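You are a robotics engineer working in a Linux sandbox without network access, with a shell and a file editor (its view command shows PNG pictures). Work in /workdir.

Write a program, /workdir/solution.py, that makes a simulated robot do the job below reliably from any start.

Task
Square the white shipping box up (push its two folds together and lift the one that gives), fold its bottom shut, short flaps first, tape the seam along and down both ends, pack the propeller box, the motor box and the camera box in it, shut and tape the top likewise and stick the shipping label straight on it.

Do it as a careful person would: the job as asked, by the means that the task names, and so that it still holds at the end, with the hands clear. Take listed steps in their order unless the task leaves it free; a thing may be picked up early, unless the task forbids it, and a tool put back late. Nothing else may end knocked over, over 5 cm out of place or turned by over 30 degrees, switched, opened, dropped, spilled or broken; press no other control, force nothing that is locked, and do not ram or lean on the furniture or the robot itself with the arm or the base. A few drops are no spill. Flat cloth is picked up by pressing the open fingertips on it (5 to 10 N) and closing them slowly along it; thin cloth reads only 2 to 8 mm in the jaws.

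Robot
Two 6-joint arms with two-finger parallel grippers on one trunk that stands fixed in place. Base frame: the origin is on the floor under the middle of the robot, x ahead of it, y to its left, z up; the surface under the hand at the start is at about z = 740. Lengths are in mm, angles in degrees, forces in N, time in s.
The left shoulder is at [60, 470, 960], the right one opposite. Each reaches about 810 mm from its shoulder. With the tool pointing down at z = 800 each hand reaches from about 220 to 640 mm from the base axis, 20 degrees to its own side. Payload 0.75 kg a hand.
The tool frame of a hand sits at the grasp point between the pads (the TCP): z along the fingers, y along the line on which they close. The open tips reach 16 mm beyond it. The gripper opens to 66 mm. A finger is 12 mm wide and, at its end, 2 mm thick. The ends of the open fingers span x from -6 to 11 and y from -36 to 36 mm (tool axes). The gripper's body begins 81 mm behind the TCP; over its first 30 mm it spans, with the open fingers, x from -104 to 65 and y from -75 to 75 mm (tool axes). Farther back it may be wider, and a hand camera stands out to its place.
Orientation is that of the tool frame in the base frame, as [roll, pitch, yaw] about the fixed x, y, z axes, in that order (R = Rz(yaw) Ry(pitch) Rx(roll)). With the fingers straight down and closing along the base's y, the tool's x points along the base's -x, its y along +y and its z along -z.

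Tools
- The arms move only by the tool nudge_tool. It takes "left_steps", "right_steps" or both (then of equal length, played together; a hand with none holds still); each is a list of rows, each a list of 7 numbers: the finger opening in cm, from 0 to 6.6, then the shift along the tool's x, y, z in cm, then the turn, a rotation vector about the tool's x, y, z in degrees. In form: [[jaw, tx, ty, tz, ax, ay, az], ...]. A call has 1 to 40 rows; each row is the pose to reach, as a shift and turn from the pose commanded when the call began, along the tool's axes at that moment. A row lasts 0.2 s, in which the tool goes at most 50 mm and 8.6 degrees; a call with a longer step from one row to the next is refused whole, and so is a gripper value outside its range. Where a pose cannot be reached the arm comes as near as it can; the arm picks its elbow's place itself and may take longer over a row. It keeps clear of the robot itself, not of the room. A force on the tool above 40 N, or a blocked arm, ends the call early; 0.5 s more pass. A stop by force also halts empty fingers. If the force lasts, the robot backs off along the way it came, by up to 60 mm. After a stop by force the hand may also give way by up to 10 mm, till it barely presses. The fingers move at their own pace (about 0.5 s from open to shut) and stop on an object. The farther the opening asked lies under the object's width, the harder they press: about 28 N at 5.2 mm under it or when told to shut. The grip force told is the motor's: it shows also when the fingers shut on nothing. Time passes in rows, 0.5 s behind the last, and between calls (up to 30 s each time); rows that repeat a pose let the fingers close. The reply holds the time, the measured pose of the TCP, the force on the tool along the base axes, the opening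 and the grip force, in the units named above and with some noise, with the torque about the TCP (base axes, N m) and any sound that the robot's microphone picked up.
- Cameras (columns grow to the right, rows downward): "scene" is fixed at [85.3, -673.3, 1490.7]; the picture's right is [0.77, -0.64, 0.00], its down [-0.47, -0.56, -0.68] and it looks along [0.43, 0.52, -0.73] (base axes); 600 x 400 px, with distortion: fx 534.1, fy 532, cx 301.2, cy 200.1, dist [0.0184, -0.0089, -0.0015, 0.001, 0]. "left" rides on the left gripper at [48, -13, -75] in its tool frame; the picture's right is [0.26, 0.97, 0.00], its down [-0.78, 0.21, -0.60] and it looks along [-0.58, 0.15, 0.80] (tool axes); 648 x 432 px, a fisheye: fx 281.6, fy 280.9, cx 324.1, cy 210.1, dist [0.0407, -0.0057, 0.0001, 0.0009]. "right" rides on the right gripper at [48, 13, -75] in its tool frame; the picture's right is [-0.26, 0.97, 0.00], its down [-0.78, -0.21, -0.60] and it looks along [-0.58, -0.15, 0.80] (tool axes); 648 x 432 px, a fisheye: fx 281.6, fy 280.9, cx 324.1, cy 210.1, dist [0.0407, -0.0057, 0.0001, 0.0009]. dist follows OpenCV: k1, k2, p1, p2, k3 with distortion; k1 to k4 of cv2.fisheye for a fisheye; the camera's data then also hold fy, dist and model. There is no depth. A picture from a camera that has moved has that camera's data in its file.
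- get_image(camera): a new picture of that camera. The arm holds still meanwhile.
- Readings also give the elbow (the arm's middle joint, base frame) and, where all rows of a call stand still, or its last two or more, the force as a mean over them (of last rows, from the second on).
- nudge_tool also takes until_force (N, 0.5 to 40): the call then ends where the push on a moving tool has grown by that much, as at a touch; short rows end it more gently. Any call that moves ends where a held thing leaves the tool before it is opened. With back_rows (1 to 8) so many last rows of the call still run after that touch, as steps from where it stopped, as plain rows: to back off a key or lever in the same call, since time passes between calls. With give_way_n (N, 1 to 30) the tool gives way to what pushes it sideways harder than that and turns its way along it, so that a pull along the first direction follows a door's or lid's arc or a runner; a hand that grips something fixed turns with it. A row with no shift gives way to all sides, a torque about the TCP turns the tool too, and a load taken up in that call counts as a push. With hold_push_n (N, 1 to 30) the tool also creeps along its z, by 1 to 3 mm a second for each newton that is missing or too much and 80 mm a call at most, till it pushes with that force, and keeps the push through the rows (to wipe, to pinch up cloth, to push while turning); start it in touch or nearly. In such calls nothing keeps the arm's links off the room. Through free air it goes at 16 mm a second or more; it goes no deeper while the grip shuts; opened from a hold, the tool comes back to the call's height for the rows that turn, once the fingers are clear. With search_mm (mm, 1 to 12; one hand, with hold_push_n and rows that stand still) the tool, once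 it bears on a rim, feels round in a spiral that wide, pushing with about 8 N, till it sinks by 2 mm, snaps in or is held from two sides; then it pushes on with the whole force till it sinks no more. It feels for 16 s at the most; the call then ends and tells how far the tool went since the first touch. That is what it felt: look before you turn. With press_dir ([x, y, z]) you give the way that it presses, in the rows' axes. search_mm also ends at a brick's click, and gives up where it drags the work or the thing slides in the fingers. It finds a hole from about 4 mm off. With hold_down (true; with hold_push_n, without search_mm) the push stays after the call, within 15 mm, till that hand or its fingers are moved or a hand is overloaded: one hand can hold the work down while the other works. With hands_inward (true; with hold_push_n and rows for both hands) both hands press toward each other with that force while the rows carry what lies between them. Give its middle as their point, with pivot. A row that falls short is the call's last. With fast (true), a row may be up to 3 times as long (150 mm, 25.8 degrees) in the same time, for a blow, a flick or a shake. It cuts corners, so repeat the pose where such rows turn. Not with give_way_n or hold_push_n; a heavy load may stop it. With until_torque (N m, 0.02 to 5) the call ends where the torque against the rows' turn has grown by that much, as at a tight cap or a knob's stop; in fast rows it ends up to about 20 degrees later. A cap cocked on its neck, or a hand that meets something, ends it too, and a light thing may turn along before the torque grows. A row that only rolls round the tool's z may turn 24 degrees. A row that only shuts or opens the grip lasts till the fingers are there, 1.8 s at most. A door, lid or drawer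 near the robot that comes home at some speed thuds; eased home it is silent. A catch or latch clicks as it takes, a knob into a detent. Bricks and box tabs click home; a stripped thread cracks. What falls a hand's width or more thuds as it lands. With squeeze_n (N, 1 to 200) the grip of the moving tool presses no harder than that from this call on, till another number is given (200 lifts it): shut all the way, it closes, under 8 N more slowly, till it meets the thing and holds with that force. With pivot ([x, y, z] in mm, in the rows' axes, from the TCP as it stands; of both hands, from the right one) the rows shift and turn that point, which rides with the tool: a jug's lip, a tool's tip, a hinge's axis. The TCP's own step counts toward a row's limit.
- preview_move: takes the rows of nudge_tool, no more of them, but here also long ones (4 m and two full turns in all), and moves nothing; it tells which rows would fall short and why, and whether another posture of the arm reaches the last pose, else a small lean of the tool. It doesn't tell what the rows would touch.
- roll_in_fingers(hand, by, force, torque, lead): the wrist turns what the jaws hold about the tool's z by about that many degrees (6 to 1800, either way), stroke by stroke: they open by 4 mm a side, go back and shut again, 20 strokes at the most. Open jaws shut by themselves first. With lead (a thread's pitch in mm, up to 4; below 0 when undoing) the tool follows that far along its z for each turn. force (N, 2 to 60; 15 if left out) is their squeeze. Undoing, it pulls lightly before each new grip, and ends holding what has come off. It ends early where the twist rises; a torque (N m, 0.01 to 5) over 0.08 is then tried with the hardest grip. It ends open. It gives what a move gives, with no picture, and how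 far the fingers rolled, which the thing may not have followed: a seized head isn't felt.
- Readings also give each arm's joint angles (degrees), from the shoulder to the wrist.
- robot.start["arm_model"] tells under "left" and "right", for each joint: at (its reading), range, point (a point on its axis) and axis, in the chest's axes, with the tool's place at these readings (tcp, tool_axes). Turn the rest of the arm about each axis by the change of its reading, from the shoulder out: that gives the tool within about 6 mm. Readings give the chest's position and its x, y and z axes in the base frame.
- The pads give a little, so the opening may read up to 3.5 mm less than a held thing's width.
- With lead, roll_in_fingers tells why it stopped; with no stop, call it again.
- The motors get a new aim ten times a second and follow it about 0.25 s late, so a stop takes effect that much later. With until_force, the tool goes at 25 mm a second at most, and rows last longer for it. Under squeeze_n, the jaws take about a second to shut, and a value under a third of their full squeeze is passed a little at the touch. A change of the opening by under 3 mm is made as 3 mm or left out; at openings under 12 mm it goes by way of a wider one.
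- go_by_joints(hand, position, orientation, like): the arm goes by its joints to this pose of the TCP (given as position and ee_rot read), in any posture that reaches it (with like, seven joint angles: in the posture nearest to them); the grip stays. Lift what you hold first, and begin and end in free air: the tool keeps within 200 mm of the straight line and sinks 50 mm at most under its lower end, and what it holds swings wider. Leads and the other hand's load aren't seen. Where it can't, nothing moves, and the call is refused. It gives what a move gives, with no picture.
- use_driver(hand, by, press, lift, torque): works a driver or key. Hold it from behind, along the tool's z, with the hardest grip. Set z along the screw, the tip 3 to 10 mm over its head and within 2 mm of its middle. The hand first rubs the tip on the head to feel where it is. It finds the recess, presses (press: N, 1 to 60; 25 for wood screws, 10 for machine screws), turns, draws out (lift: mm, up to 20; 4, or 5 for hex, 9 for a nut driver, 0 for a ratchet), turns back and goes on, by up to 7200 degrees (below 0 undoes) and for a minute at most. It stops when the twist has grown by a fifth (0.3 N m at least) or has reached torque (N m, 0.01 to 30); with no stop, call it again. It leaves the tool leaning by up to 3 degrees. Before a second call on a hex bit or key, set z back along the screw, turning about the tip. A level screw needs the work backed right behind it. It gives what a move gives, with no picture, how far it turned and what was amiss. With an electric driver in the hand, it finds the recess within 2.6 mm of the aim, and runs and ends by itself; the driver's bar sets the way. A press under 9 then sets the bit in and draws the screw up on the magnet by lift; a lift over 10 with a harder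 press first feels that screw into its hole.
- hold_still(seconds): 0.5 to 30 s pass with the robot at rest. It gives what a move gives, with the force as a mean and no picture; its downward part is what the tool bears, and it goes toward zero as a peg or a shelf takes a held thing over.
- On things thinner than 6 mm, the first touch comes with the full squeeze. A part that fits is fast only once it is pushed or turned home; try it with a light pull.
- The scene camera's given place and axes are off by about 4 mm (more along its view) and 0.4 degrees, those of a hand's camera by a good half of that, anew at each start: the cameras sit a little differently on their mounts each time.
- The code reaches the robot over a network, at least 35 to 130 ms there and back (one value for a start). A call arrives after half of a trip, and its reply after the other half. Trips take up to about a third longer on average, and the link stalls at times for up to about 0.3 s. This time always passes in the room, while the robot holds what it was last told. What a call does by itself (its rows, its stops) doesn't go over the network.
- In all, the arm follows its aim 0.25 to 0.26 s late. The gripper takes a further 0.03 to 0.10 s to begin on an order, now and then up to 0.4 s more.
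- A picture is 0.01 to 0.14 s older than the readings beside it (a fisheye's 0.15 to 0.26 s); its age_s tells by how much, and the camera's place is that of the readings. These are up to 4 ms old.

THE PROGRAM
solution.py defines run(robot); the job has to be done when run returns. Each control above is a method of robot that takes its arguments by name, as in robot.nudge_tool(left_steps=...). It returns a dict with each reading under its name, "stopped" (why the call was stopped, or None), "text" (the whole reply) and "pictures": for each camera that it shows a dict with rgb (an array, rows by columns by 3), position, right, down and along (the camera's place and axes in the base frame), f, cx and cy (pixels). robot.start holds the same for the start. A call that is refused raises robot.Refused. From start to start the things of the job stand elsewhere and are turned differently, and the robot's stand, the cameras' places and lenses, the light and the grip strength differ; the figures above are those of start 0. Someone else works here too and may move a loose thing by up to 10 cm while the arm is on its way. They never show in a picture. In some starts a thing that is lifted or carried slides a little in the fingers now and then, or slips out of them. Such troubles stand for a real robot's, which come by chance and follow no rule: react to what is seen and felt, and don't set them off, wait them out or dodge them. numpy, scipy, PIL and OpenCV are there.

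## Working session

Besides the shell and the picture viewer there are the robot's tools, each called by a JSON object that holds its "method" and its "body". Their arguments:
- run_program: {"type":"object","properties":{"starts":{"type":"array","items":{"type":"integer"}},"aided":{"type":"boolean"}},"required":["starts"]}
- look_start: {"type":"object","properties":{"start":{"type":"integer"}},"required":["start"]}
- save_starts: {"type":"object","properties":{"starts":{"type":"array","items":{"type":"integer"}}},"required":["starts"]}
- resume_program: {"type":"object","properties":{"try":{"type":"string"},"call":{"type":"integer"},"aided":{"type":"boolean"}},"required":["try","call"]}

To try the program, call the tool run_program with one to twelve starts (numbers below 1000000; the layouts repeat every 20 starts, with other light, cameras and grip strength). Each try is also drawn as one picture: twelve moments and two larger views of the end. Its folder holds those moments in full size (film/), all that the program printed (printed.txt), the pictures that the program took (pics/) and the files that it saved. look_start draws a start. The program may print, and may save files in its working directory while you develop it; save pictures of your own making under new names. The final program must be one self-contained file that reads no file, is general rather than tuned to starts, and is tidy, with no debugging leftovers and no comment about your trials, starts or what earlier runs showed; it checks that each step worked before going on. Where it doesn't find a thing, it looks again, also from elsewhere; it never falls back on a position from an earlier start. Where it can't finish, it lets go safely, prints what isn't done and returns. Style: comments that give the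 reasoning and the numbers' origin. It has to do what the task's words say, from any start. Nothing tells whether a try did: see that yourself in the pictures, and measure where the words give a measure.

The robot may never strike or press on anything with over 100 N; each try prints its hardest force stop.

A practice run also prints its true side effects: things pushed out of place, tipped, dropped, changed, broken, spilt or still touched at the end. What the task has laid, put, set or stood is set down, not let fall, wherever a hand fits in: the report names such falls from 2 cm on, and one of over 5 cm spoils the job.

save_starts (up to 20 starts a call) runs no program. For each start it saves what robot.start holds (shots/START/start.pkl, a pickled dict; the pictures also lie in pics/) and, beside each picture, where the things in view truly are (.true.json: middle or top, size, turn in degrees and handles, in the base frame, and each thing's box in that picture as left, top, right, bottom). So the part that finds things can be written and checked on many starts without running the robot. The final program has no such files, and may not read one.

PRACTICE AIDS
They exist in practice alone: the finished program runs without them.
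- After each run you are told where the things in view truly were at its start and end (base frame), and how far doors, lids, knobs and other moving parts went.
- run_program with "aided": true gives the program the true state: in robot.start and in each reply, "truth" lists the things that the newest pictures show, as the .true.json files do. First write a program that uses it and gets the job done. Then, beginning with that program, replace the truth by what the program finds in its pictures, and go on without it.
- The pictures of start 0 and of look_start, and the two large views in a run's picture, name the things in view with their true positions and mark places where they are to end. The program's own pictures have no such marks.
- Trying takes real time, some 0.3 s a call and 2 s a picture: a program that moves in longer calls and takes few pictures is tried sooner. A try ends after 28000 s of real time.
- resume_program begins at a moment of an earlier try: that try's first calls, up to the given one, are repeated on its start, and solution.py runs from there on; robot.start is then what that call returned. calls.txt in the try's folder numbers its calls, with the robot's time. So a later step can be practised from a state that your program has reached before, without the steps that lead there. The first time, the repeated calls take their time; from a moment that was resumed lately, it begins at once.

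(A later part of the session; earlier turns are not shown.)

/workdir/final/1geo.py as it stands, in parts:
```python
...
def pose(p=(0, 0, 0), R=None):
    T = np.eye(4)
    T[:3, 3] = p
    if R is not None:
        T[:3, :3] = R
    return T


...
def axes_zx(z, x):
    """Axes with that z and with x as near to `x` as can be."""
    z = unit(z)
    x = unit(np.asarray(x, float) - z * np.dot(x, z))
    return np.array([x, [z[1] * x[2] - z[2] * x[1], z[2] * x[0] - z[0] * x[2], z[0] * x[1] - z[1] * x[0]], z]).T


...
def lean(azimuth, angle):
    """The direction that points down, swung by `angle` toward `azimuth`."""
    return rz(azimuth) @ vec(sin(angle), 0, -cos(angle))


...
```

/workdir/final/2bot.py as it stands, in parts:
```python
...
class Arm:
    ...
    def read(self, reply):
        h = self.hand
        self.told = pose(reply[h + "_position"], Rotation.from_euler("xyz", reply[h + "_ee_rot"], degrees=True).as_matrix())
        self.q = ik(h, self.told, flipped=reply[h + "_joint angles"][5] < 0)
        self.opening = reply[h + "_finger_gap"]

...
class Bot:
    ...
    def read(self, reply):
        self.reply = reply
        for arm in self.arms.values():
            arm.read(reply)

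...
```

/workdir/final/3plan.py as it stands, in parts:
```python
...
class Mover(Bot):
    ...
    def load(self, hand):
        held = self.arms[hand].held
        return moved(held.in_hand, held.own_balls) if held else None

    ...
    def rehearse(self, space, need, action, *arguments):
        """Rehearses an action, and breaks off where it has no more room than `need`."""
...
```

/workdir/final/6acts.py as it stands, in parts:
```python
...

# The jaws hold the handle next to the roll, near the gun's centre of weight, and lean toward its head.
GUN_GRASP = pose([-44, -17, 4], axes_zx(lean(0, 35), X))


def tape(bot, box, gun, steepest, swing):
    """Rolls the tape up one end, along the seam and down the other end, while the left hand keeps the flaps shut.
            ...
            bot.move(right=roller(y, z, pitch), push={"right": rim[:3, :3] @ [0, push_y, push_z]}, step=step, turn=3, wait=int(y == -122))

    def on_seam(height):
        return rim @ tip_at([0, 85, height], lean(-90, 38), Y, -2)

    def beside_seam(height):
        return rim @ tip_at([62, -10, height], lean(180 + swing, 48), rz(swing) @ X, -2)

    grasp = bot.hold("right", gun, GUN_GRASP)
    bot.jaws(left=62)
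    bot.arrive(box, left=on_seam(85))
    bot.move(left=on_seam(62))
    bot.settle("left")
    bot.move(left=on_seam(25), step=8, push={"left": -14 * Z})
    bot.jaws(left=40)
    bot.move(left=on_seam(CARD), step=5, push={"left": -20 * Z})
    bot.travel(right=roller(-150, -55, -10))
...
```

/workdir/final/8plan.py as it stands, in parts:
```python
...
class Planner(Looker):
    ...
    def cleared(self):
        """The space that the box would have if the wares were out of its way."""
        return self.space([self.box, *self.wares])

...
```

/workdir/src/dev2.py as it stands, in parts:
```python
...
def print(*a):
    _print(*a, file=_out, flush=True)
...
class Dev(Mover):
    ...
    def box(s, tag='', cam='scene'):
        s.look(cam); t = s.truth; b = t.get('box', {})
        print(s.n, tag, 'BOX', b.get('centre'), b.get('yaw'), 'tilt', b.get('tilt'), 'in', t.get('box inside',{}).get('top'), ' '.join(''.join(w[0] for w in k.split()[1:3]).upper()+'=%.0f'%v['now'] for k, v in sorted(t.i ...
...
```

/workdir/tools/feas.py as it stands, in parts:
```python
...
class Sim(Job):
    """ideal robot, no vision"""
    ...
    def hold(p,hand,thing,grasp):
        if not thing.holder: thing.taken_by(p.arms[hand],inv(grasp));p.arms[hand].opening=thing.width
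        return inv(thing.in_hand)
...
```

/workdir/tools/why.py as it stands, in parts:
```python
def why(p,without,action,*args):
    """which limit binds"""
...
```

```bash
cd /workdir; cat final/4see.py; cat tools/why.py; cat src/dev2.py; python3 -c "
import pickle,numpy as np
np.set_printoptions(suppress=True,precision=0,linewidth=200)
L=pickle.load(open('v/layouts.pkl','rb'))
for k,l in L.items():
    print(k,'box',l['shipping box'],'gun',l['tape gun'],'lab',l['label'],'p',l['propeller box'],'m',l['motor box'],'c',l['camera box'],'leaf',l['leaflet'],'edge',l['mat'][:,0,0].min(),l['mat'][:,0,1].min(),l['mat'][:,0,1].max())
"
```

```text
# ---------------------------------------------------------------------------------------------------------------
# Seeing. Things are convex solids of known size and colour. Their outlines are matched to the edges in the
# pictures, and one least-squares fit places the things and the cameras (and so corrects the arms' readings).

MAT, WHITE, YELLOW, RED, BLUE, ORANGE, OTHER, UNSEEN = range(8)


def project(cam, pose_cam, pts):
    """Pixels of base-frame points; NaN for those that the lens does not show."""
    p = apply(inv(pose_cam), np.atleast_2d(pts))
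    k = cam["dist"]
    if cam["model"] == "fisheye":
        r = np.maximum(np.hypot(p[:, 0], p[:, 1]), 1e-9)
        t = np.arctan2(r, p[:, 2])
        t2 = t * t
        s = t * (1 + t2 * (k[0] + t2 * (k[1] + t2 * (k[2] + t2 * k[3])))) / r
        x, y = p[:, 0] * s, p[:, 1] * s
    else:
        z = np.maximum(p[:, 2], 1.0)
        a, b = np.clip(p[:, 0] / z, -1.5, 1.5), np.clip(p[:, 1] / z, -1.5, 1.5)
        r2 = a * a + b * b
        s = 1 + r2 * (k[0] + r2 * (k[1] + r2 * k[4]))
        x = a * s + 2 * k[2] * a * b + k[3] * (r2 + 2 * a * a)
        y = b * s + k[2] * (r2 + 2 * b * b) + 2 * k[3] * a * b
    return np.column_stack([cam["f"] * x + cam["cx"], cam["fy"] * y + cam["cy"]])


def rays(cam, pose_cam, px):
    px = np.asarray(px, float).reshape(-1, 1, 2)
    K = np.array([[cam["f"], 0, cam["cx"]], [0, cam["fy"], cam["cy"]], [0, 0, 1]])
    undistort = cv2.fisheye.undistortPoints if cam["model"] == "fisheye" else cv2.undistortPoints
    n = undistort(px, K, np.asarray(cam["dist"], float)).reshape(-1, 2)
    d = np.column_stack([n, np.ones(len(n))])
    return d / np.linalg.norm(d, axis=1, keepdims=True) @ pose_cam[:3, :3].T


def told_pose(cam):
    R = np.column_stack([cam["right"], cam["down"], cam["along"]])
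    u, _, vt = np.linalg.svd(R)
    return pose(cam["position"], u @ vt)


def colours(rgb):
    """Colour class of each pixel. Logarithms of channel ratios do not change with brightness."""
    level = np.log(cv2.GaussianBlur(rgb, (0, 0), 0.8).astype(np.float32) + 4)
    green = level[..., 1]
    r, b = level[..., 0] - green, level[..., 2] - green
    mat = (r + b < -0.25) & (r + b > -0.7) & (np.abs(r - b + 0.13) < 0.33)
    lit = green > 3.5
    shade = np.median(green[mat & lit]) if (mat & lit).sum() > 3000 else 4.7
    kinds = {MAT: mat & lit,
             WHITE: (np.abs(r + b) < 0.2) & (np.abs(r - b) < 0.33) & (green > shade - 0.1),
             YELLOW: (b < -0.5) & (r < -0.27 * b) & (r > -0.2),
             ORANGE: (b < -0.47) & (r > -0.27 * b) & (r < -0.9 * b),
             RED: (r > 0.35) & (b > -0.4 * r) & (b < 0.3),
             BLUE: (b - r > 0.6) & (b > 0.22)}
    return np.select(list(kinds.values()), list(kinds), OTHER).astype(np.uint8)


class Shot:
    """A picture, and the camera's pose as a function of the unknowns. `balls` cover the robot."""

    def __init__(self, picture, carrier, unknowns, balls):
        self.lens, self.rgb, self.carrier = picture, picture["rgb"], carrier
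        self.play = Unknown([0.7] * 3 + [0.12] * 3)
        self.unknowns = [*unknowns, self.play]
        height, width = self.rgb.shape[:2]
        coarse = np.mgrid[2:height:4, 2:width:4][::-1].transpose(1, 2, 0)
        T = self.frames()[0]
        sight = rays(picture, T, coarse)
        balls = balls[np.linalg.norm(balls[:, :3] - T[:3, 3], axis=1) > balls[:, 3] + 12]
        to_ball = balls[:, :3] - T[:3, 3]
        distance = np.linalg.norm(to_ball, axis=1)
        cover = np.cos(np.arcsin(balls[:, 3] / distance) + np.radians(1.5))
        hidden = (sight @ (to_ball.T / distance) > cover).any(axis=1)
        # The fisheyes are black beyond some 63 degrees from their axis.
        hidden |= sight @ T[:3, 2] < np.cos(np.radians(61))
        self.kind = colours(self.rgb)
        self.kind[cv2.resize(hidden.reshape(coarse.shape[:2]).astype(np.uint8), (width, height), interpolation=cv2.INTER_NEAREST) > 0] = UNSEEN

    def frames(self):
        return [self.carrier() @ nudged(self.play.value)]

    def pixels(self, points):
        return project(self.lens, self.frames()[0], points)

    def kind_at(self, px):
        px = np.clip(px, -9, 9999).astype(np.float32)
        return cv2.remap(self.kind, px[..., 0], px[..., 1], cv2.INTER_NEAREST, borderValue=UNSEEN)


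def outline(corners, eye):
    """The silhouette of a convex solid: its corners from the eye, and outward normals of the planes through its sides."""
    sight = corners - eye
    middle = sight.mean(axis=0)
    flat = sight @ axes_zx(middle, [0.3, 0.9, 0.1])
    flat = 1000 * flat[:, :2] / np.maximum(flat[:, 2:], 5)
    ring = sight[cv2.convexHull(flat.astype(np.float32), returnPoints=False).ravel()]
    normals = np.cross(ring, np.roll(ring, -1, axis=0))
    normals /= np.maximum(np.linalg.norm(normals, axis=1, keepdims=True), 1e-9)
    return ring, normals * -np.sign(normals @ middle)[:, None]


def within(normals, sight):
    return (sight @ normals.T < 0).all(axis=1)


def edge_matches(shot, things, others, reach):
    """Samples the things' outlines and seeks each sample's edge up to `reach` pixels along its normal.

    Gives per thing: the solid's number, the point, its normal, and how far out the edge was seen (pixels; NaN if not).
    """
    T, f = shot.frames()[0], shot.lens["f"]
    eye = T[:3, 3]
    cones = [(thing, k, colour, *outline(corners, eye)) for thing in [*things, *others] for k, (corners, colour) in enumerate(thing.solids())]
    found = {}
    for thing in things:
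        parts = []
        for owner, k, colour, ring, normals in cones:
            if owner is thing:
                side = np.roll(ring, -1, axis=0) - ring
                ends = np.cumsum(np.linalg.norm(np.cross(ring, side), axis=1) / (ring ** 2).sum(axis=1) * f)
                along = np.interp(np.arange(2.0, ends[-1], 4.0), np.r_[0, ends], np.arange(len(ends) + 1))
                i = along.astype(int)
                parts.append(np.column_stack([ring[i] + (along - i)[:, None] * side[i], normals[i], np.tile([k, colour], (len(i), 1))]))
        sight, normal, (solid, colour) = (lambda a: (a[:, :3], a[:, 3:6], a[:, 6:].T.astype(int)))(np.vstack(parts))
        pixel = np.linalg.norm(sight, axis=1, keepdims=True) / f
        free = sight @ T[:3, 2] > 0.3 * f * pixel[:, 0]
        for out in (0.3, 4 + reach / 2):
            for cone in cones:
                free &= ~within(cone[4], sight + out * pixel * normal)
        px = project(shot.lens, T, eye + sight)
        free &= shot.kind_at(px[None])[0] != UNSEEN if len(px) else free
        if free.sum() < 3:
            continue
        sight, normal, solid, colour, pixel, px = (a[free] for a in (sight, normal, solid, colour, pixel, px))
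        across = project(shot.lens, T, eye + sight + pixel * normal) - px
        steps = np.arange(-reach - 4, reach + 4.1, 0.5)
        line = (px[:, None] + across[:, None] * steps[:, None]).astype(np.float32)
        kind = shot.kind_at(line)
        inside, outside = kind == colour[:, None], (kind != colour[:, None]) & (kind != UNSEEN)
        rgb = cv2.remap(shot.rgb, line[..., 0], line[..., 1], cv2.INTER_LINEAR).astype(np.float32)
        change = np.linalg.norm(rgb[:, 10:-6] - rgb[:, 6:-10], axis=2)
        steps = steps[8:-8]
        score = change * (inside[:, :-16] & inside[:, 3:-13] & outside[:, 16:] & outside[:, 13:-3]) * np.exp(-(steps / reach) ** 2)
        rows, j = np.arange(len(px)), np.clip(score.argmax(axis=1), 1, len(steps) - 2)
        before, peak, after = (change[rows, j + d] for d in (-1, 0, 1))
        offset = steps[j] + 0.5 * np.clip(0.5 * (before - after) / np.minimum(before - 2 * peak + after, -1e-3), -1, 1)
        good = (score.max(axis=1) > 8) & (peak >= np.maximum(before, after) - 2)
        found[thing] = (solid, eye + sight, normal, np.where(good, offset, np.nan))
    return found


def twists(owner, columns, size):
    """How the owner's frames shift and turn (about the origin) with each of the free unknowns."""
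    back = np.array([inv(T) for T in owner.frames()])
    out = np.zeros((len(back), 6, size))
    for unknown in owner.unknowns:
        for k, column in enumerate(columns.get(unknown, ())):
            unknown.value[k] += 1e-3
            D = (np.array(owner.frames()) @ back - np.eye(4)) / 1e-3
            unknown.value[k] -= 1e-3
            out[:, :, column] = np.column_stack([D[:, :3, 3], D[:, 2, 1], D[:, 0, 2], D[:, 1, 0]])
    return out


def adjust(matches, free, scatter):
    """One robust Gauss-Newton step on the `free` unknowns. `matches` holds what edge_matches gave for each shot."""
    ends = np.cumsum([len(u.value) for u in free])
    columns = {u: range(end - len(u.value), end) for u, end in zip(free, ends)}
    moves = {thing: twists(thing, columns, ends[-1]) for thing in {t for found in matches.values() for t in found}}
    J, offsets = [np.zeros((0, ends[-1]))], [np.zeros(0)]
    for shot, found in matches.items():
        eye, camera = shot.frames()[0][:3, 3], twists(shot, columns, ends[-1])
        for thing, match in found.items():
            solid, point, normal, offset = (a[np.isfinite(match[3])] for a in match)
            slope = normal * shot.lens["f"] / np.linalg.norm(point - eye, axis=1, keepdims=True)
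            J.append(np.einsum("ni,nik->nk", np.hstack([slope, np.cross(point, slope)]), (moves[thing] - camera)[solid]))
            offsets.append(offset)
    J, offsets = np.vstack(J), np.concatenate(offsets)
    firm = np.concatenate([u.spread for u in free]) ** -2.0
    pull = firm * np.concatenate([u.expected - u.value for u in free])
    step = np.zeros(ends[-1])
    for soft in scatter * vec(4, 2, 1.4, 1, 1):
        weight = 1 / (soft ** 2 + (offsets - J @ step) ** 2) / 3
        normal_matrix = J.T @ (weight[:, None] * J) + np.diag(firm)
        step = np.linalg.solve(normal_matrix, J.T @ (weight * offsets) + pull)
    doubt = np.sqrt(np.diag(np.linalg.inv(normal_matrix)))
    for u in free:
        u.value += step[columns[u]]
        u.doubt = doubt[columns[u]]


def fit(shots, things, others=(), also=(), reaches=(14, 10, 7, 5, 3, 3)):
    """Fits the things (and the unknowns in `also`) to the shots; each then has the share of its outline that was met."""
    free = [u for thing in things for u in thing.unknowns] + [shot.play for shot in shots] + list(also)
    for reach in reaches:
        matches = {shot: edge_matches(shot, things, others, reach) for shot in shots}
        adjust(matches, free, max(0.5, reach / 7))
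    for thing in things:
        offsets = np.concatenate([found[thing][3] for found in matches.values() if thing in found] + [np.full(10, np.nan)])
        thing.met = np.mean(np.abs(np.nan_to_num(offsets, nan=9)) < 1.5)


def seek(shots, thing, cell=4.0):
    """Puts the thing where its cross-sections have its colour in all shots and their surroundings have not."""
    turns = thing.turns
    thing.where.value[:3] = 0
    solids = thing.solids()
    rim = int(max(np.linalg.norm(corners[:, :2], axis=1).max() for corners, _ in solids) / cell) + 7
    xs, ys = (np.arange(low - rim * cell, high + rim * cell, cell) for low, high in thing.region)
    scores = np.zeros((len(turns), len(xs), len(ys)), np.float32)
    for z, colour in thing.levels:
        grid = np.stack([*np.meshgrid(xs, ys, indexing="ij"), np.full(scores.shape[1:], z)], axis=2).reshape(-1, 3)
        votes, voters = np.full(scores.shape[1:], 0.1, np.float32), np.full(scores.shape[1:], 0.3, np.float32)
        for shot in shots:
            kind = shot.kind_at(shot.pixels(grid).reshape(len(xs), len(ys), 2))
            votes += kind == colour
            voters += kind != UNSEEN
        section = []
        for corners in (corners for corners, c in solids if c == colour):
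            height = corners[:, 2] - z
            section += [p for p, h in zip(corners, height) if abs(h) < 7]
            section += [a + (b - a) * ha / (ha - hb) for a, ha in zip(corners, height) for b, hb in zip(corners, height) if ha < 0 < hb]
        for k, turn in enumerate(turns):
            ring = cv2.convexHull(np.round(16 * ((np.array(section) @ rz(turn).T)[:, 1::-1] / cell + rim)).astype(np.int32))
            body = cv2.fillConvexPoly(np.zeros((2 * rim + 1,) * 2, np.uint8), ring, 1, shift=4)
            around = cv2.dilate(body, np.ones((9, 9), np.uint8)) - body
            inner = body - cv2.erode(body, np.ones((13, 13), np.uint8))
            scores[k] += cv2.filter2D((votes / voters) ** 2, -1, inner / inner.sum() - around / around.sum())
    scores = scores[:, rim:-rim, rim:-rim] / len(thing.levels)
    k, i, j = np.unravel_index(scores.argmax(), scores.shape)
    thing.where.expect([xs[i + rim], ys[j + rim], turns[k], *thing.where.value[3:]])


def blobs(shot, thing):
    """Sight lines (camera axes) to patches on the mat that have the thing's colour and about its size."""
    (corners, colour), T = thing.shapes[0], shot.frames()[0]
    patch = cv2.morphologyEx((shot.kind == colour).astype(np.uint8), cv2.MORPH_CLOSE, np.ones((5, 5), np.uint8))
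    found = []
    for contour in cv2.findContours(patch, cv2.RETR_EXTERNAL, cv2.CHAIN_APPROX_SIMPLE)[0]:
        moments = cv2.moments(cv2.convexHull(contour))
        if moments["m00"] < 100:
            continue
        px = vec(moments["m10"], moments["m01"]) / moments["m00"]
        sight = rays(shot.lens, T, px)[0]
        distance = (thing.height - T[2, 3]) / min(sight[2], -0.05)
        ring = contour[:, 0] - px
        around = shot.kind_at((px + ring * (1 + 5 / np.linalg.norm(ring + 1e-3, axis=1, keepdims=True)))[None])
        area = moments["m00"] * (distance / shot.lens["f"]) ** 2 / np.prod(np.ptp(corners, axis=0)[:2])
        if np.mean(around == MAT) > 0.6 and 0.5 < area < 2.5 and distance < 1100:
            found.append((sight @ T[:3, :3], T[:3, 3] + distance * sight))
    return found


def rough_fit(shots, goods, unknowns):
    """A first correction of the readings, which may be 8 degrees off, from the middles of the coloured boxes."""
    seen = {(shot, thing): blobs(shot, thing) for shot in shots for thing in goods}
    for thing in goods:
        spots = np.array([spot[:2] for shot in shots for _, spot in seen[shot, thing]]).reshape(-1, 2)
        spots = spots[(np.abs(spots - [400, 150]) < [300, 350]).all(axis=1)]
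        if len(spots):
            support = np.exp(-np.linalg.norm(spots[:, None] - spots, axis=2) ** 2 / 60 ** 2).sum(axis=1)
            thing.where.expect([*spots[support.argmax()], 0])
    for gate in (80, 50, 30, 20, 12):
        matches = {shot: {} for shot in shots}
        for (shot, thing), patches in seen.items():
            T, middle = shot.frames()[0], thing.frame()[:3, 3]
            axes = axes_zx(middle - T[:3, 3], T[:3, 0])
            for sight, _ in patches:
                offset = shot.lens["f"] * (T[:3, :3] @ sight) @ axes[:, :2]
                if np.linalg.norm(offset) < gate:
                    matches[shot][thing] = (np.zeros(2, int), np.array([middle, middle]), axes[:, :2].T, offset)
        adjust(matches, [thing.where for thing in goods] + unknowns, gate / 10)


def share(shots, points, colour):
    """The share of the points that have this colour, wherever the robot does not hide them."""
    kinds = np.concatenate([shot.kind_at(shot.pixels(points)[None])[0] for shot in shots])
    return (kinds == colour).sum() / max((kinds != UNSEEN).sum(), 1)
def why(p,without,action,*args):
    """which limit binds"""
    out=[];names=[(t.name,Space(t.blocks())) for t in p.things if t not in without and not t.holder]+[('neigh',Space(p.fixed)),('body',BODY)]
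    def dist(sp,B):
        g=[sp.gap(B[k:k+1]) for k in range(len(B))];k=int(np.argmin(g));return g[k],k
    class W(Rehearsal):
        n=0
        def travel(s,**poses):
            super().travel(**poses);s.n+=1
            for h,T in poses.items():
                q,B=s.q[h],s.balls[h];body=B[:LINK_BALLS+len(HAND_BALLS)]
                out.append((REACH-np.linalg.norm(T[:3,3]-HAND*T[:3,2]-SHOULDER[h]),h[0]+' stretch',s.n))
                m=3*np.minimum(Q_MAX-q,q-Q_MIN);m[2]=3*(Q_MAX-q)[2];out.append((m.min(),h[0]+' q%d=%.0f'%(m.argmin()+1,q[m.argmin()]),s.n))
                for n,sp in names:
                    if sp.gap(B)<30: g,k=dist(sp,B);out.append((g+5,'%s %s #%d'%(h[0],n[:7],k-LINK_BALLS),s.n))
                out.append((5+body_gap(s.arms[h],q,s.jaw[h],B),h[0]+' bodygap',s.n));out.append(((body[:,2]-body[:,3]).min()-TABLE+15,h[0]+' table',s.n))
            if len(s.balls)==2: out.append((10+apart(*s.balls.values()),'mate',s.n))
        def sweep(s,B):
            super().sweep(B)
            for n,sp in names: out.append((sp.gap(B if n!='body' else np.vstack([B[B[:,2]>TABLE+25],[500,0,0,0]])),'sweep '+n[:7],s.n))
    r=W(p.arms,p.space(without),-1e9);action(r,*args);seen=set();res=[]
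    for g,t,n in sorted(out):
        key=t.split(' #')[0].split('=')[0]
        if key not in seen and len(res)<3: seen.add(key);res.append('%.0f %s @%d'%(g,t,n))
    return '%s %.0f: '%(action.__name__,r.room)+' | '.join(res)+' /%d'%r.n


import pickle
_out = open('out.txt', 'w')
_print = print
def print(*a):
    _print(*a, file=_out, flush=True)
np.set_printoptions(precision=1, suppress=True, linewidth=200)
KNOWN={10: {'left': [1.66,-0.51,0.55,-5.38,-1.62,-1.7, -3.3,3.7,-0.3], 'right': [0.15,-0.3,0.6,-0.6,0.73,1.5, 5.2,0.9,0]}}
class Count:
    def __init__(s, r): s.r = r; s.start = r.start; s.n = 0; s.Refused = r.Refused
    def __getattr__(s, k):
        f = getattr(s.r, k)
        def g(**kw):
            s.n += 1; r = f(**kw)
            extra = [l for l in r.get('text', '').split('\n') if l and not l.startswith(('t:', 'left_', 'right_', 'chest', 'left joints', 'right joints', 'stopped in')) and 'stops so far' not in l] if k != 'get_image' else []
            if r.get('stopped') or extra: print('call', s.n, 'STOP', (r.get('stopped') or '')[:110], [e[:140] for e in extra])
            return r
        return g
class Dev(Mover):
    def __init__(s, robot, cal=KNOWN[10], state=None):
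        super().__init__(Count(robot)); s.log = []; s.truth = {}; s.things.update(leaflet=leaflet_blocks(pose([774, -245, 740], rz(0))), feeder=[block([541, 85, 778], 0, [130, 125, 76])], gun=[block([419, -566, 769], 10, [307, 125, 58])])
        for h, a in s.arms.items():
            a.zero, a.base = np.array(cal[h][:6]), np.array(cal[h][6:9])
        if state is None: s.take_over(*HANDS)
        else:
            for h, d in pickle.load(open('/workdir/runs/%s/state%d.pkl' % state, 'rb')).items(): s.arms[h].__dict__.update(d)
            s.robot.n = state[1]
    @property
    def n(s): return s.robot.n
    def mark(s, tag=''):
        pickle.dump({h: a.__dict__ for h, a in s.arms.items()}, open('state%d.pkl' % s.n, 'wb')); print('MARK', s.n, tag)
    def follow(s, rows, **kw):
        for h, R in rows.items():
            a = s.arms[h]; q0 = a.q
            for q in R:
                if (q < Q_MIN-3).any() or (q > Q_MAX+2).any() or np.abs(q-q0).max() > 30: print('WARN', s.n, h, q0.round(), q.round(), a.pose_at(q)[:3, 3].round()); break
                q0 = q
        return super().follow(rows, **kw)
    def look(s, c='scene'):
        r = s.robot.get_image(camera=c); p = r['pictures'][c]; T = told_pose(p)
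        if c != 'scene': T = s.arms[c].pose @ inv(s.arms[c].told) @ T
        s.truth = {x['name'].replace('white shipping ', ''): x for x in r.get('truth') or []}
        s.log.append(dict(n=s.n, cam=c, pic={k: v for k, v in p.items() if k != 'rgb'}, truth=s.truth, camT=T, q={h: a.q for h, a in s.arms.items()}, true={h: a.pose for h, a in s.arms.items()}))
        p['T'] = T; return p
    def save(s): pickle.dump(s.log, open('log.pkl', 'wb'))
    def say(s, h, tag=''):
        r = s.reply; a = s.arms[h]; T = a.pose
        print(s.n, tag, h[0], 'p', T[:3, 3], 'err', T[:3, 3]-a.goal[:3, 3], logr(T[:3,:3]@a.goal[:3,:3].T), 'F', np.round(r.get(h+'_mean force', r[h+'_force'])), 'gap', a.opening)
    def box(s, tag='', cam='scene'):
        s.look(cam); t = s.truth; b = t.get('box', {})
        print(s.n, tag, 'BOX', b.get('centre'), b.get('yaw'), 'tilt', b.get('tilt'), 'in', t.get('box inside',{}).get('top'), ' '.join(''.join(w[0] for w in k.split()[1:3]).upper()+'=%.0f'%v['now'] for k, v in sorted(t.items()) if 'now' in v))
MOUNT = {'left': pose([48, -13, -75], axes_zx([-0.58, 0.15, 0.80], [0.26, 0.97, 0])),
         'right': pose([48, 13, -75], axes_zx([-0.58, -0.15, 0.80], [-0.26, 0.97, 0]))}
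def down(p, yaw=0, tilt=0): return pose(p, rz(yaw) @ ry(180 - tilt))
def tool(p, z, x): return pose(p, axes_zx(z, x))
def lean(az, t): return rz(az) @ vec(np.sin(np.radians(t)), 0, -np.cos(np.radians(t)))
def tipx(p, z, x, xo=3.5, yo=0):
    R = axes_zx(z, x); return pose(np.asarray(p, float) - R @ [xo, yo, 16], R)
def view(h, eye, tgt, dn=-Z, off=-14):
    eye = np.array(eye, float); z = unit(np.array(tgt, float) - eye)
    return pose(eye, axes_zx(z, np.cross(dn, z)) @ rot(X, off)) @ inv(MOUNT[h])
def pickplace(b, h, x, to, yaw2):
    b.arms[h].jaw = 66
    for dz in (130, 50):
        yaw = wrap(x['yaw'], 180 if x['name'] != 'motor box' else 90)
        if yaw < -80 and h == 'left': yaw += 180
        P = down(np.array(x['centre'])+[0,0,4], yaw); Q = down([*to, P[2,3]], yaw2)
        b.move(**{h: shifted(P,[0,0,dz])}); b.look(h); x = b.truth.get(x['name'], x)
    b.move(**{h: P}, step=10); b.grip(**{h: 0}); b.say(h)
    b.move(**{h: [shifted(P,[0,0,90]), shifted(Q,[0,0,90]), shifted(Q,[0,0,15])]}); b.move(**{h: Q}, step=5); b.grip(**{h: 66}); b.move(**{h: shifted(Q,[0,0,120])})
def ang(b):
    t = b.truth; return next((t[k]['now'] for k in ('box left wall', 'box right wall') if k in t), None)
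def gunpose(p, az, phi):
    """roller centre at p, travel azimuth az, the surface below at angle phi in the gun"""
    t = rz(az) @ X
    return pose(p, np.column_stack([-Z, -t, np.cross(Z, t)]) @ rz(-phi))
GR = pose([-176, 34.5, -9], axes_zx(-Z, -X))   # tool in roller frame
def standing(b, cam='scene'):
    """centre, yaw of the long walls (direction B->A), corner angle of the box standing upside down"""
    b.look(cam); t = b.truth; th = ang(b)
    print(b.n, {k[4:]: v['centre'] for k, v in t.items() if k.endswith('wall') or k == 'box'}, t.get('box', {}).get('yaw'), t.get('box', {}).get('tilt'))
    return t
def state(b, cam='scene'):
    """box frame (origin on the table; y along the long walls toward the left wall) and corner angle, from the truth"""
    b.look(cam); t = b.truth; th = ang(b); W = {k[4:] or 'front wall': np.array(v['centre'], float) for k, v in t.items() if k.endswith('wall') or k == 'box'}
    return W, th
def frame(b, cam='scene'):
    W, th = state(b, cam); t = b.truth
    if 'box' in t: R = rz(t['box']['yaw']+90); c = W['front wall'] + R @ (75*rz(th) @ -Y + 1.75*X + 3*Y)
    else: R = rz(np.degrees(np.arctan2(*(W['left wall']-W['right wall'])[[1, 0]]))-90); c = (W['left wall']+W['right wall'])/2
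    print(b.n, 'frame', c, round(np.degrees(np.arctan2(R[1,0], R[0,0])), 1), th)
    return pose([c[0], c[1], 0], R), th
def rollerframe(g): return pose(g['centre'], rz(g['yaw'])) @ pose([137, -51, 0])
GUN_BALLS = np.array([[*apply(inv(GR), p), r] for p, r in [((-102+28*np.cos(a), 58+28*np.sin(a), 0), 36) for a in np.arange(0, 6.2, 1.05)] + [((0, 0, 12), 18), ((0, 0, -12), 18), ((-25, 15, 0), 32), ((-60, 20, 0), 30), ((-270, 34, 0), 20), ((-240, 34, 0), 20), ((-210, 34, 0), 20), ((-140, 34, 0), 20)]])
def holdgun(b): b.right.load = (0.45, apply(inv(GR), [-105, 45, 0])); b.held['right'] = GUN_BALLS; b.things.pop('gun', None)
def gunrep(b, tag, cam='scene'):
    b.box(tag, cam); g = b.truth.get('blue tape gun'); I = inv(b.right.pose)
    if g: print('   gun', g['centre'], g['yaw'], g.get('tilt'), 'in tool', apply(I, g['centre']), 'nominal', apply(inv(GR), [-137, 51, 0]), 'handle', apply(I, g['handles'][0]))
    for k, v in b.truth.items():
        if 'tape' in k and 'gun' not in k: print(v)
def grasp(x, z, tau, flip=True):
    """tool in the roller frame; TCP at truth-frame (x, z), fingers leaning toward the head by tau"""
    return pose([x-137, 34.0, z], axes_zx(lean(0, tau), X if flip else -X))
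def inhand(b, H0, cam='scene', tag=''):
    """tool in the roller frame, from the truth's centre and handle"""
    b.look(cam); g = b.truth['blue tape gun']; I = inv(b.right.pose); c, hd = apply(I, g['centre']), apply(I, g['handles'][0])
    R0 = H0[:3, :3].T; n0 = R0 @ unit([93.4, 17.3, 0]); n = unit(c-hd); w = np.cross(n0, n); R = rotv(np.degrees(w*np.arcsin(np.linalg.norm(w))/max(np.linalg.norm(w), 1e-9))) @ R0
    T = pose(c, R) @ pose([137, -51, 0]); D = H0 @ T; print(b.n, tag, 'roller off', D[:3, 3], 'turn', logr(D[:3, :3]), 'tcp', apply(inv(pose(c, R)), [0, 0, 0]), 'gap', b.right.opening, b.reply['right_grip_force'])
    return inv(T)
def holdgun(b, H): 
    b.right.load = (0.45, apply(inv(H), [-115, 48, 0])); B = GUN_BALLS.copy(); B[:, :3] = apply(inv(H) @ GR, B[:, :3]); b.held['right'] = B; b.things.pop('gun', None)
DRY = False
def near(b, h, without=('box',)):
    B = b.balls(h, b.arms[h].q); m = HANDS[h == 'left']; O = b.balls(m, b.arms[m].q); out = []
    for name, g in b.things.items():
        if name not in without:
            d = ball_gaps(B, g); k = d.argmin()
            if d[k] < 25: out.append('%s:%.0f(b%d)' % (name, d[k], k))
    d = np.linalg.norm(B[:, None, :3]-O[None, :, :3], axis=2)-B[:, 3:]-O[:, 3]; i, j = np.unravel_index(d.argmin(), d.shape)
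    if d.min() < 40: out.append('mate:%.0f(b%d/b%d)' % (d.min(), i, j))
    return ' '.join(out)
def preview(b, h, poses):
    a = b.arms[h]; rows = []
    for T in poses:
        D = inv(a.cmd) @ fk(h, a.joints_at(T)); rows.append([a.jaw/10, *(D[:3, 3]/10).tolist(), *logr(D[:3, :3]).tolist()])
    r = b.robot.r.preview_move(**{h+'_steps': rows}); b.robot.n += 1; return r['text'] if isinstance(r, dict) else r
20 box [ 443. -164.   -8.    2.] gun [ 429. -530.    6.] lab [491. 114.  12.] p [373.  53.  86.] m [262. 162. -44.] c [235.  -8.  80.] leaf [ 681. -192.  -10.] edge 180.0 -780.0 310.0
21 box [ 342. -147.   29.    2.] gun [ 385. -485.   14.] lab [500. 107.  -6.] p [335. 129. -83.] m [253.  25. -79.] c [229. 172.  69.] leaf [ 730. -313.   -0.] edge 180.0 -780.0 310.0
22 box [ 321. -124.   -4.    2.] gun [ 347. -553.   17.] lab [482. 140.   5.] p [375.  84. -83.] m [252.  98. -87.] c [311. 216.  26.] leaf [ 606. -174.   -5.] edge 180.0 -720.0 370.0
23 box [ 303. -138.    4.    3.] gun [ 435. -496.    3.] lab [483.  39. -24.] p [361.  82. -74.] m [231. 116. -82.] c [258. 277. -62.] leaf [ 725. -138.    3.] edge 180.0 -730.0 370.0
24 box [ 434. -218.   11.    2.] gun [ 561. -544.   -3.] lab [525.  38.  10.] p [443.  -5.  89.] m [321. -33. -28.] c [380. 148.  -2.] leaf [ 844. -245.    2.] edge 280.0 -760.0 320.0
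25 box [355. -43. -14.   2.] gun [ 395. -417.   -7.] lab [506. 242.  35.] p [295. 386.  27.] m [389. 274. -20.] c [293. 176.   3.] leaf [643. -87.  14.] edge 180.0 -630.0 470.0
26 box [ 333. -179.   -0.    3.] gun [ 369. -563.   11.] lab [465.  86.  -0.] p [343.  56. -88.] m [505. -33. -50.] c [242.  70.  24.] leaf [ 725. -244.   -0.] edge 180.0 -780.0 320.0
27 box [ 454. -160.   -4.    2.] gun [ 556. -577.   -3.] lab [572.  67.  13.] p [426. 213.  77.] m [343.  78. -19.] c [474.  33. -88.] leaf [ 825. -178.  -12.] edge 280.0 -780.0 310.0
28 box [ 492. -123.  -32.    2.] gun [ 416. -507.   23.] lab [555. 187.  35.] p [345.  84.  86.] m [262. -58. -88.] c [424. 232. -53.] leaf [ 771. -197.   -4.] edge 230.0 -680.0 420.0
29 box [ 369. -139.    6.    2.] gun [ 437. -505.   13.] lab [559. 166. -12.] p [368.  86.  20.] m [562.  15. -65.] c [345. 234.  -2.] leaf [ 777. -192.  -10.] edge 230.0 -730.0 370.0
30 box [ 382. -182.   -0.    2.] gun [ 417. -566.   11.] lab [515.  82.  -0.] p [393.  53. -88.] m [300.   3. -86.] c [284. 124. -41.] leaf [ 772. -249.   -0.] edge 230.0 -780.0 310.0
31 box [385. -72.  -3.   3.] gun [ 552. -450.    3.] lab [558. 244. -12.] p [472. 112.  -1.] m [463. 290. -22.] c [369. 240.  75.] leaf [839. -90.  -3.] edge 280.0 -690.0 410.0
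32 box [ 423. -160.  -12.    2.] gun [ 408. -559.    3.] lab [431. 174. -15.] p [338.  58. -86.] m [244.  -5. -15.] c [245. 122.  77.] leaf [ 714. -312.    3.] edge 180.0 -780.0 320.0
33 box [ 436. -179.   -0.    2.] gun [ 473. -564.   11.] lab [569.  85.  -0.] p [447.  56. -88.] m [372.  26. -44.] c [369. 190.  -6.] leaf [ 827. -245.   -0.] edge 280.0 -780.0 320.0
34 box [ 432. -135.  -19.    2.] gun [ 486. -510.   -3.] lab [584. 159. -11.] p [443. 190. -86.] m [371. 144. -12.] c [352. 237. -53.] leaf [ 763. -178.   -1.] edge 280.0 -680.0 420.0
35 box [ 359. -175.    6.    2.] gun [ 489. -484.    7.] lab [513. 153.  21.] p [343.  52.  32.] m [371. 254.  -9.] c [270. 221. -22.] leaf [ 702. -152.    5.] edge 220.0 -730.0 360.0
36 box [ 266. -129.    6.    2.] gun [ 369. -597.    6.] lab [535.  68. -14.] p [314. 209.  20.] m [362.  54. -63.] c [241.  90.  64.] leaf [ 673. -302.    3.] edge 180.0 -750.0 320.0
37 box [ 423. -124.   -4.    2.] gun [ 454. -498.   11.] lab [558. 134.   4.] p [468.  98. -77.] m [343.  86. -83.] c [448. 238.  53.] leaf [770. -65.   1.] edge 280.0 -730.0 360.0
38 box [ 329. -226.  -17.    2.] gun [ 434. -587.    1.] lab [492.  70.  35.] p [340. -42.  22.] m [218. -28. -80.] c [367. 143.  17.] leaf [ 666. -272.  -13.] edge 180.0 -770.0 320.0
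39 box [ 486. -226.    8.    2.] gun [ 527. -585.   29.] lab [633. 108.   8.] p [524.  60.  61.] m [365.  -1. -48.] c [382. 173. -96.] leaf [ 811. -201.   18.] edge 330.0 -770.0 320.0
```

```bash
cd /workdir; python3 - <<'E'
import re
s=open('final/6acts.py').read()
s=s.replace('''# The jaws hold the handle next to the roll, near the gun's centre of weight, and lean toward its head.
GUN_GRASP = pose([-44, -17, 4], axes_zx(lean(0, 35), X))


def tape(bot, box, gun, steepest, swing):''','''def gun_grasp(slant, facing):
    """The jaws hold the handle next to the roll, near the gun's centre of weight, and lean toward its head."""
    return pose([-44, -17, 4], axes_zx(lean(0, slant), facing * X))


def tape(bot, box, gun, grasp, steepest, swing):''')
s=s.replace('grasp = bot.hold("right", gun, GUN_GRASP)','grasp = bot.hold("right", gun, grasp)')
open('final/6acts.py','w').write(s)
E
cat > /tmp/g1.py <<'E'
__name__='x';exec(open('/workdir/tools/feas.py').read())
V=[(35,1),(25,1),(15,1),(0,1),(25,-1),(15,-1),(0,-1)]
for k in L:
    p=Sim(k);print(k,p.gun.where.value,[round(p.rehearse(p.space([p.gun,*p.wares]),-99,pick,p.gun,'right',gun_grasp(*v)).room) for v in V])
p=Sim(30)
for v in V:
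  for stance in ('on flaps','on bottom'):
    best=[]
    space=p.cleared()
    for x in range(300,440,20):
      for y in range(-120,41,20):
        for a in (30,39,48,57,66):
          b=p.box.at(x,y,a,corner=90,stance=stance,flaps=0)
          r=p.best(0,space,tape,b,p.gun,gun_grasp(*v))
          if r: best.append((round(r.room),x,y,a))
    best.sort(reverse=True);print(v,stance,len(best),sum(b[0]>8 for b in best),best[:4],flush=True)
E
time python3 /tmp/g1.py
```

```text
20 [ 429. -530.    6.] [25, 7, 23, 10, 7, 23, 60]
21 [ 385. -485.   14.] [-22, -8, 4, 33, 8, 4, 39]
22 [ 347. -553.   17.] [-44, -19, 4, 24, 24, 22, 24]
23 [ 435. -496.    3.] [5, -3, 16, -3, -3, 22, 69]
24 [ 561. -544.   -3.] [-2, 18, 3, -7, 18, 58, 58]
25 [ 395. -417.   -7.] [-10, 0, 16, 6, 13, 16, 60]
26 [ 369. -563.   11.] [-32, -17, 9, 41, 30, 25, 41]
27 [ 556. -577.   -3.] [7, 23, 12, -3, 23, 66, 84]
28 [ 416. -507.   23.] [28, 32, 36, 51, 32, 36, 51]
29 [ 437. -505.   13.] [39, 23, 38, 32, 23, 38, 70]
30 [ 417. -566.   11.] [17, 24, 30, 67, 24, 30, 77]
31 [ 552. -450.    3.] [-23, -13, -20, -24, 0, 48, 84]
32 [ 408. -559.    3.] [0, 8, 17, 36, 8, 17, 71]
33 [ 473. -564.   11.] [45, 33, 54, 47, 33, 54, 78]
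34 [ 486. -510.   -3.] [-14, -9, -23, -30, -5, 40, 67]
35 [ 489. -484.    7.] [6, -1, 22, 2, -1, 36, 38]
36 [ 369. -597.    6.] [-39, -18, 8, 38, 27, 25, 38]
37 [ 454. -498.   11.] [20, 4, 26, 18, 4, 26, 65]
38 [ 434. -587.    1.] [33, 16, 35, 26, 16, 35, 67]
39 [ 527. -585.   29.] [53, 53, 53, 53, 53, 53, 53]
(35, 1) on flaps 183 156 [(28, 420, 0, 57), (28, 420, -20, 57), (28, 420, -40, 57), (28, 420, -60, 57)]
(35, 1) on bottom 69 23 [(16, 400, -20, 57), (14, 420, -20, 57), (14, 420, -40, 57), (14, 340, -120, 39)]
(25, 1) on flaps 158 42 [(21, 420, 40, 57), (19, 400, 40, 57), (18, 380, 40, 57), (17, 420, 20, 57)]
(25, 1) on bottom 0 0 []
(15, 1) on flaps 0 0 []
(15, 1) on bottom 0 0 []
(0, 1) on flaps 0 0 []
(0, 1) on bottom 0 0 []
(25, -1) on flaps 0 0 []
(25, -1) on bottom 0 0 []
(15, -1) on flaps 1 0 [(4, 300, -40, 30)]
(15, -1) on bottom 0 0 []
(0, -1) on flaps 7 4 [(19, 300, -20, 30), (11, 320, 0, 30), (10, 340, 0, 30), (10, 300, 0, 30)]
(0, -1) on bottom 0 0 []
real	2m3.147s
user	2m3.080s
sys	0m0.046s
```

```bash
cd /workdir; cat > /tmp/g2.py <<'E'
__name__='x';exec(open('/workdir/tools/feas.py').read())
for k in L:
    p=Sim(k);b=p.box;wo=[b,*p.wares];sp=p.cleared()
    print(k,b.where.value)
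    for act,args in ((open_up,(b,)),(stand_up,(b.at(corner=35),None)),(slide,(b,None))):
        r=p.best(-300,sp,act,*args)
        if r.room<AMPLE: print('    ',why(p,wo,act,*args,*r.way),r.way)
E
time python3 /tmp/g2.py
```

```text
20 [ 443. -164.   -8.    2.]
     open_up -35: -35 l q2=80 @6 | -22 l label f #6 @21 | -15 r tape gu #20 @3 /22 ()
     stand_up 1: 1 sweep leaflet @10 | 36 r bodygap @3 | 98 sweep tape gu @10 /10 (1,)
     slide 14: 14 sweep leaflet @4 | 26 l label f #10 @3 | 30 l label #4 @2 /6 (-85, (24, -90), (0, 1))
21 [ 342. -147.   29.    2.]
     open_up -17: -17 r tape gu #16 @3 | -10 l q5=5 @9 | -7 l body #0 @12 /22 ()
     stand_up 8: 8 r bodygap @3 | 10 r body #0 @3 | 20 r q3=161 @2 /10 (-1,)
     slide 2: 2 sweep tape gu @4 | 5 r tape gu #16 @2 | 14 l body #6 @2 /6 (0, (24, -90), (-12, 1))
22 [ 321. -124.   -4.    2.]
     open_up -7: -7 sweep body @12 | 18 r tape gu #7 @2 | 20 l table @12 /22 ()
     stand_up -22: -22 r bodygap @3 | -22 r body #15 @3 | 47 sweep leaflet @10 /10 (1,)
23 [ 303. -138.    4.    3.]
     open_up -11: -11 sweep body @12 | 8 r tape gu #6 @3 | 18 sweep label f @12 /22 ()
     stand_up -22: -22 r body #15 @3 | -22 r bodygap @3 | 21 sweep label f @10 /10 (1,)
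24 [ 434. -218.   11.    2.]
     open_up -36: -36 l q2=80 @6 | -16 l stretch @3 | -8 r tape gu #20 @2 /22 ()
25 [355. -43. -14.   2.]
     open_up -12: -12 sweep body @12 | 10 r tape gu #7 @2 | 13 sweep leaflet @12 /22 ()
     stand_up -15: -15 r body #16 @3 | -15 r bodygap @3 | 20 sweep leaflet @10 /10 (1,)
     slide 13: 13 sweep leaflet @4 | 16 l label f #10 @2 | 21 l leaflet #10 @3 /6 (0, (36, -90), (0, 1))
26 [ 333. -179.   -0.    3.]
     open_up -6: -6 r tape gu #7 @3 | 16 l label #4 @12 | 20 l table @11 /22 ()
     stand_up -15: -15 r bodygap @3 | -15 r body #16 @3 | 68 r q3=145 @3 /10 (1,)
27 [ 454. -160.   -4.    2.]
     open_up -34: -34 l q2=79 @6 | -17 l label #4 @10 | -8 l stretch @3 /22 ()
28 [ 492. -123.  -32.    2.]
     open_up -86: -86 l stretch @3 | -52 l q2=85 @11 | -0 l label #7 @22 /22 ()
     slide -4: -4 l label #4 @1 | -1 l q2=68 @3 | 2 l label f #4 @2 /6 (-45, (44, -65), (0, 1))
29 [ 369. -139.    6.    2.]
     open_up -11: -11 r tape gu #20 @2 | 20 l table @11 | 34 l q5=19 @9 /22 ()
     stand_up 3: 3 r body #16 @3 | 3 r bodygap @3 | 77 r q3=142 @2 /10 (1,)
30 [ 382. -182.   -0.    2.]
     open_up -6: -6 r tape gu #7 @3 | 15 l q2=63 @3 | 16 l label #4 @12 /22 ()
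     stand_up 3: 3 r bodygap @3 | 8 r body #4 @3 | 72 r q3=144 @2 /10 (1,)
31 [385. -72.  -3.   3.]
     stand_up 1: 1 r bodygap @3 | 8 r body #4 @3 | 90 sweep tape gu @10 /10 (1,)
32 [ 423. -160.  -12.    2.]
     open_up -35: -35 l q2=80 @6 | -5 l stretch @3 | 15 l label f #11 @12 /22 ()
     stand_up 15: 15 r bodygap @3 | 19 r body #4 @3 | 47 sweep leaflet @10 /10 (1,)
33 [ 436. -179.   -0.    2.]
     open_up -20: -20 l q2=75 @3 | -6 r tape gu #7 @3 | -3 l stretch @3 /22 ()
34 [ 432. -135.  -19.    2.]
     open_up -35: -35 l q2=80 @6 | -12 l stretch @3 | 18 r tape gu #7 @2 /22 ()
35 [ 359. -175.    6.    2.]
     open_up 0: 0 sweep tape gu @12 | 5 r tape gu #6 @3 | 20 l table @11 /22 ()
     stand_up -6: -6 r body #16 @3 | -6 r bodygap @3 | 53 sweep tape gu @10 /10 (1,)
     slide -2: -2 sweep tape gu @4 | 18 r tape gu #20 @2 | 40 l q5=21 @2 /6 (0, (36, -90), (0, 1))
36 [ 266. -129.    6.    2.]
     open_up -52: -52 sweep body @12 | -14 l body #0 @12 | -14 l bodygap @12 /22 ()
     stand_up -31: -31 r bodygap @3 | -29 r body #13 @3 | 45 r q1=105 @2 /10 (1,)
37 [ 423. -124.   -4.    2.]
     open_up -5: -5 r tape gu #20 @2 | 8 l label #4 @12 | 20 l label f #4 @12 /22 ()
38 [ 329. -226.  -17.    2.]
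     open_up -40: -40 sweep body @12 | -35 l q2=80 @6 | -16 r body #4 @3 /22 ()
     stand_up -22: -22 r body #15 @3 | -22 r bodygap @3 | 59 sweep tape gu @10 /10 (1,)
     slide 2: 2 r body #4 @3 | 2 r bodygap @3 | 5 l q2=66 @3 /6 (0, (36, -90), (-12, 1))
39 [ 486. -226.    8.    2.]
     open_up -56: -56 l stretch @3 | -41 l q2=82 @8 | -17 r tape gu #20 @3 /22 ()
     slide 14: 14 l q2=63 @3 | 19 r tape gu #20 @2 | 25 sweep tape gu @4 /6 (-85, (36, -90), (0, 1))
real	0m3.144s
user	0m3.154s
sys	0m0.083s
```

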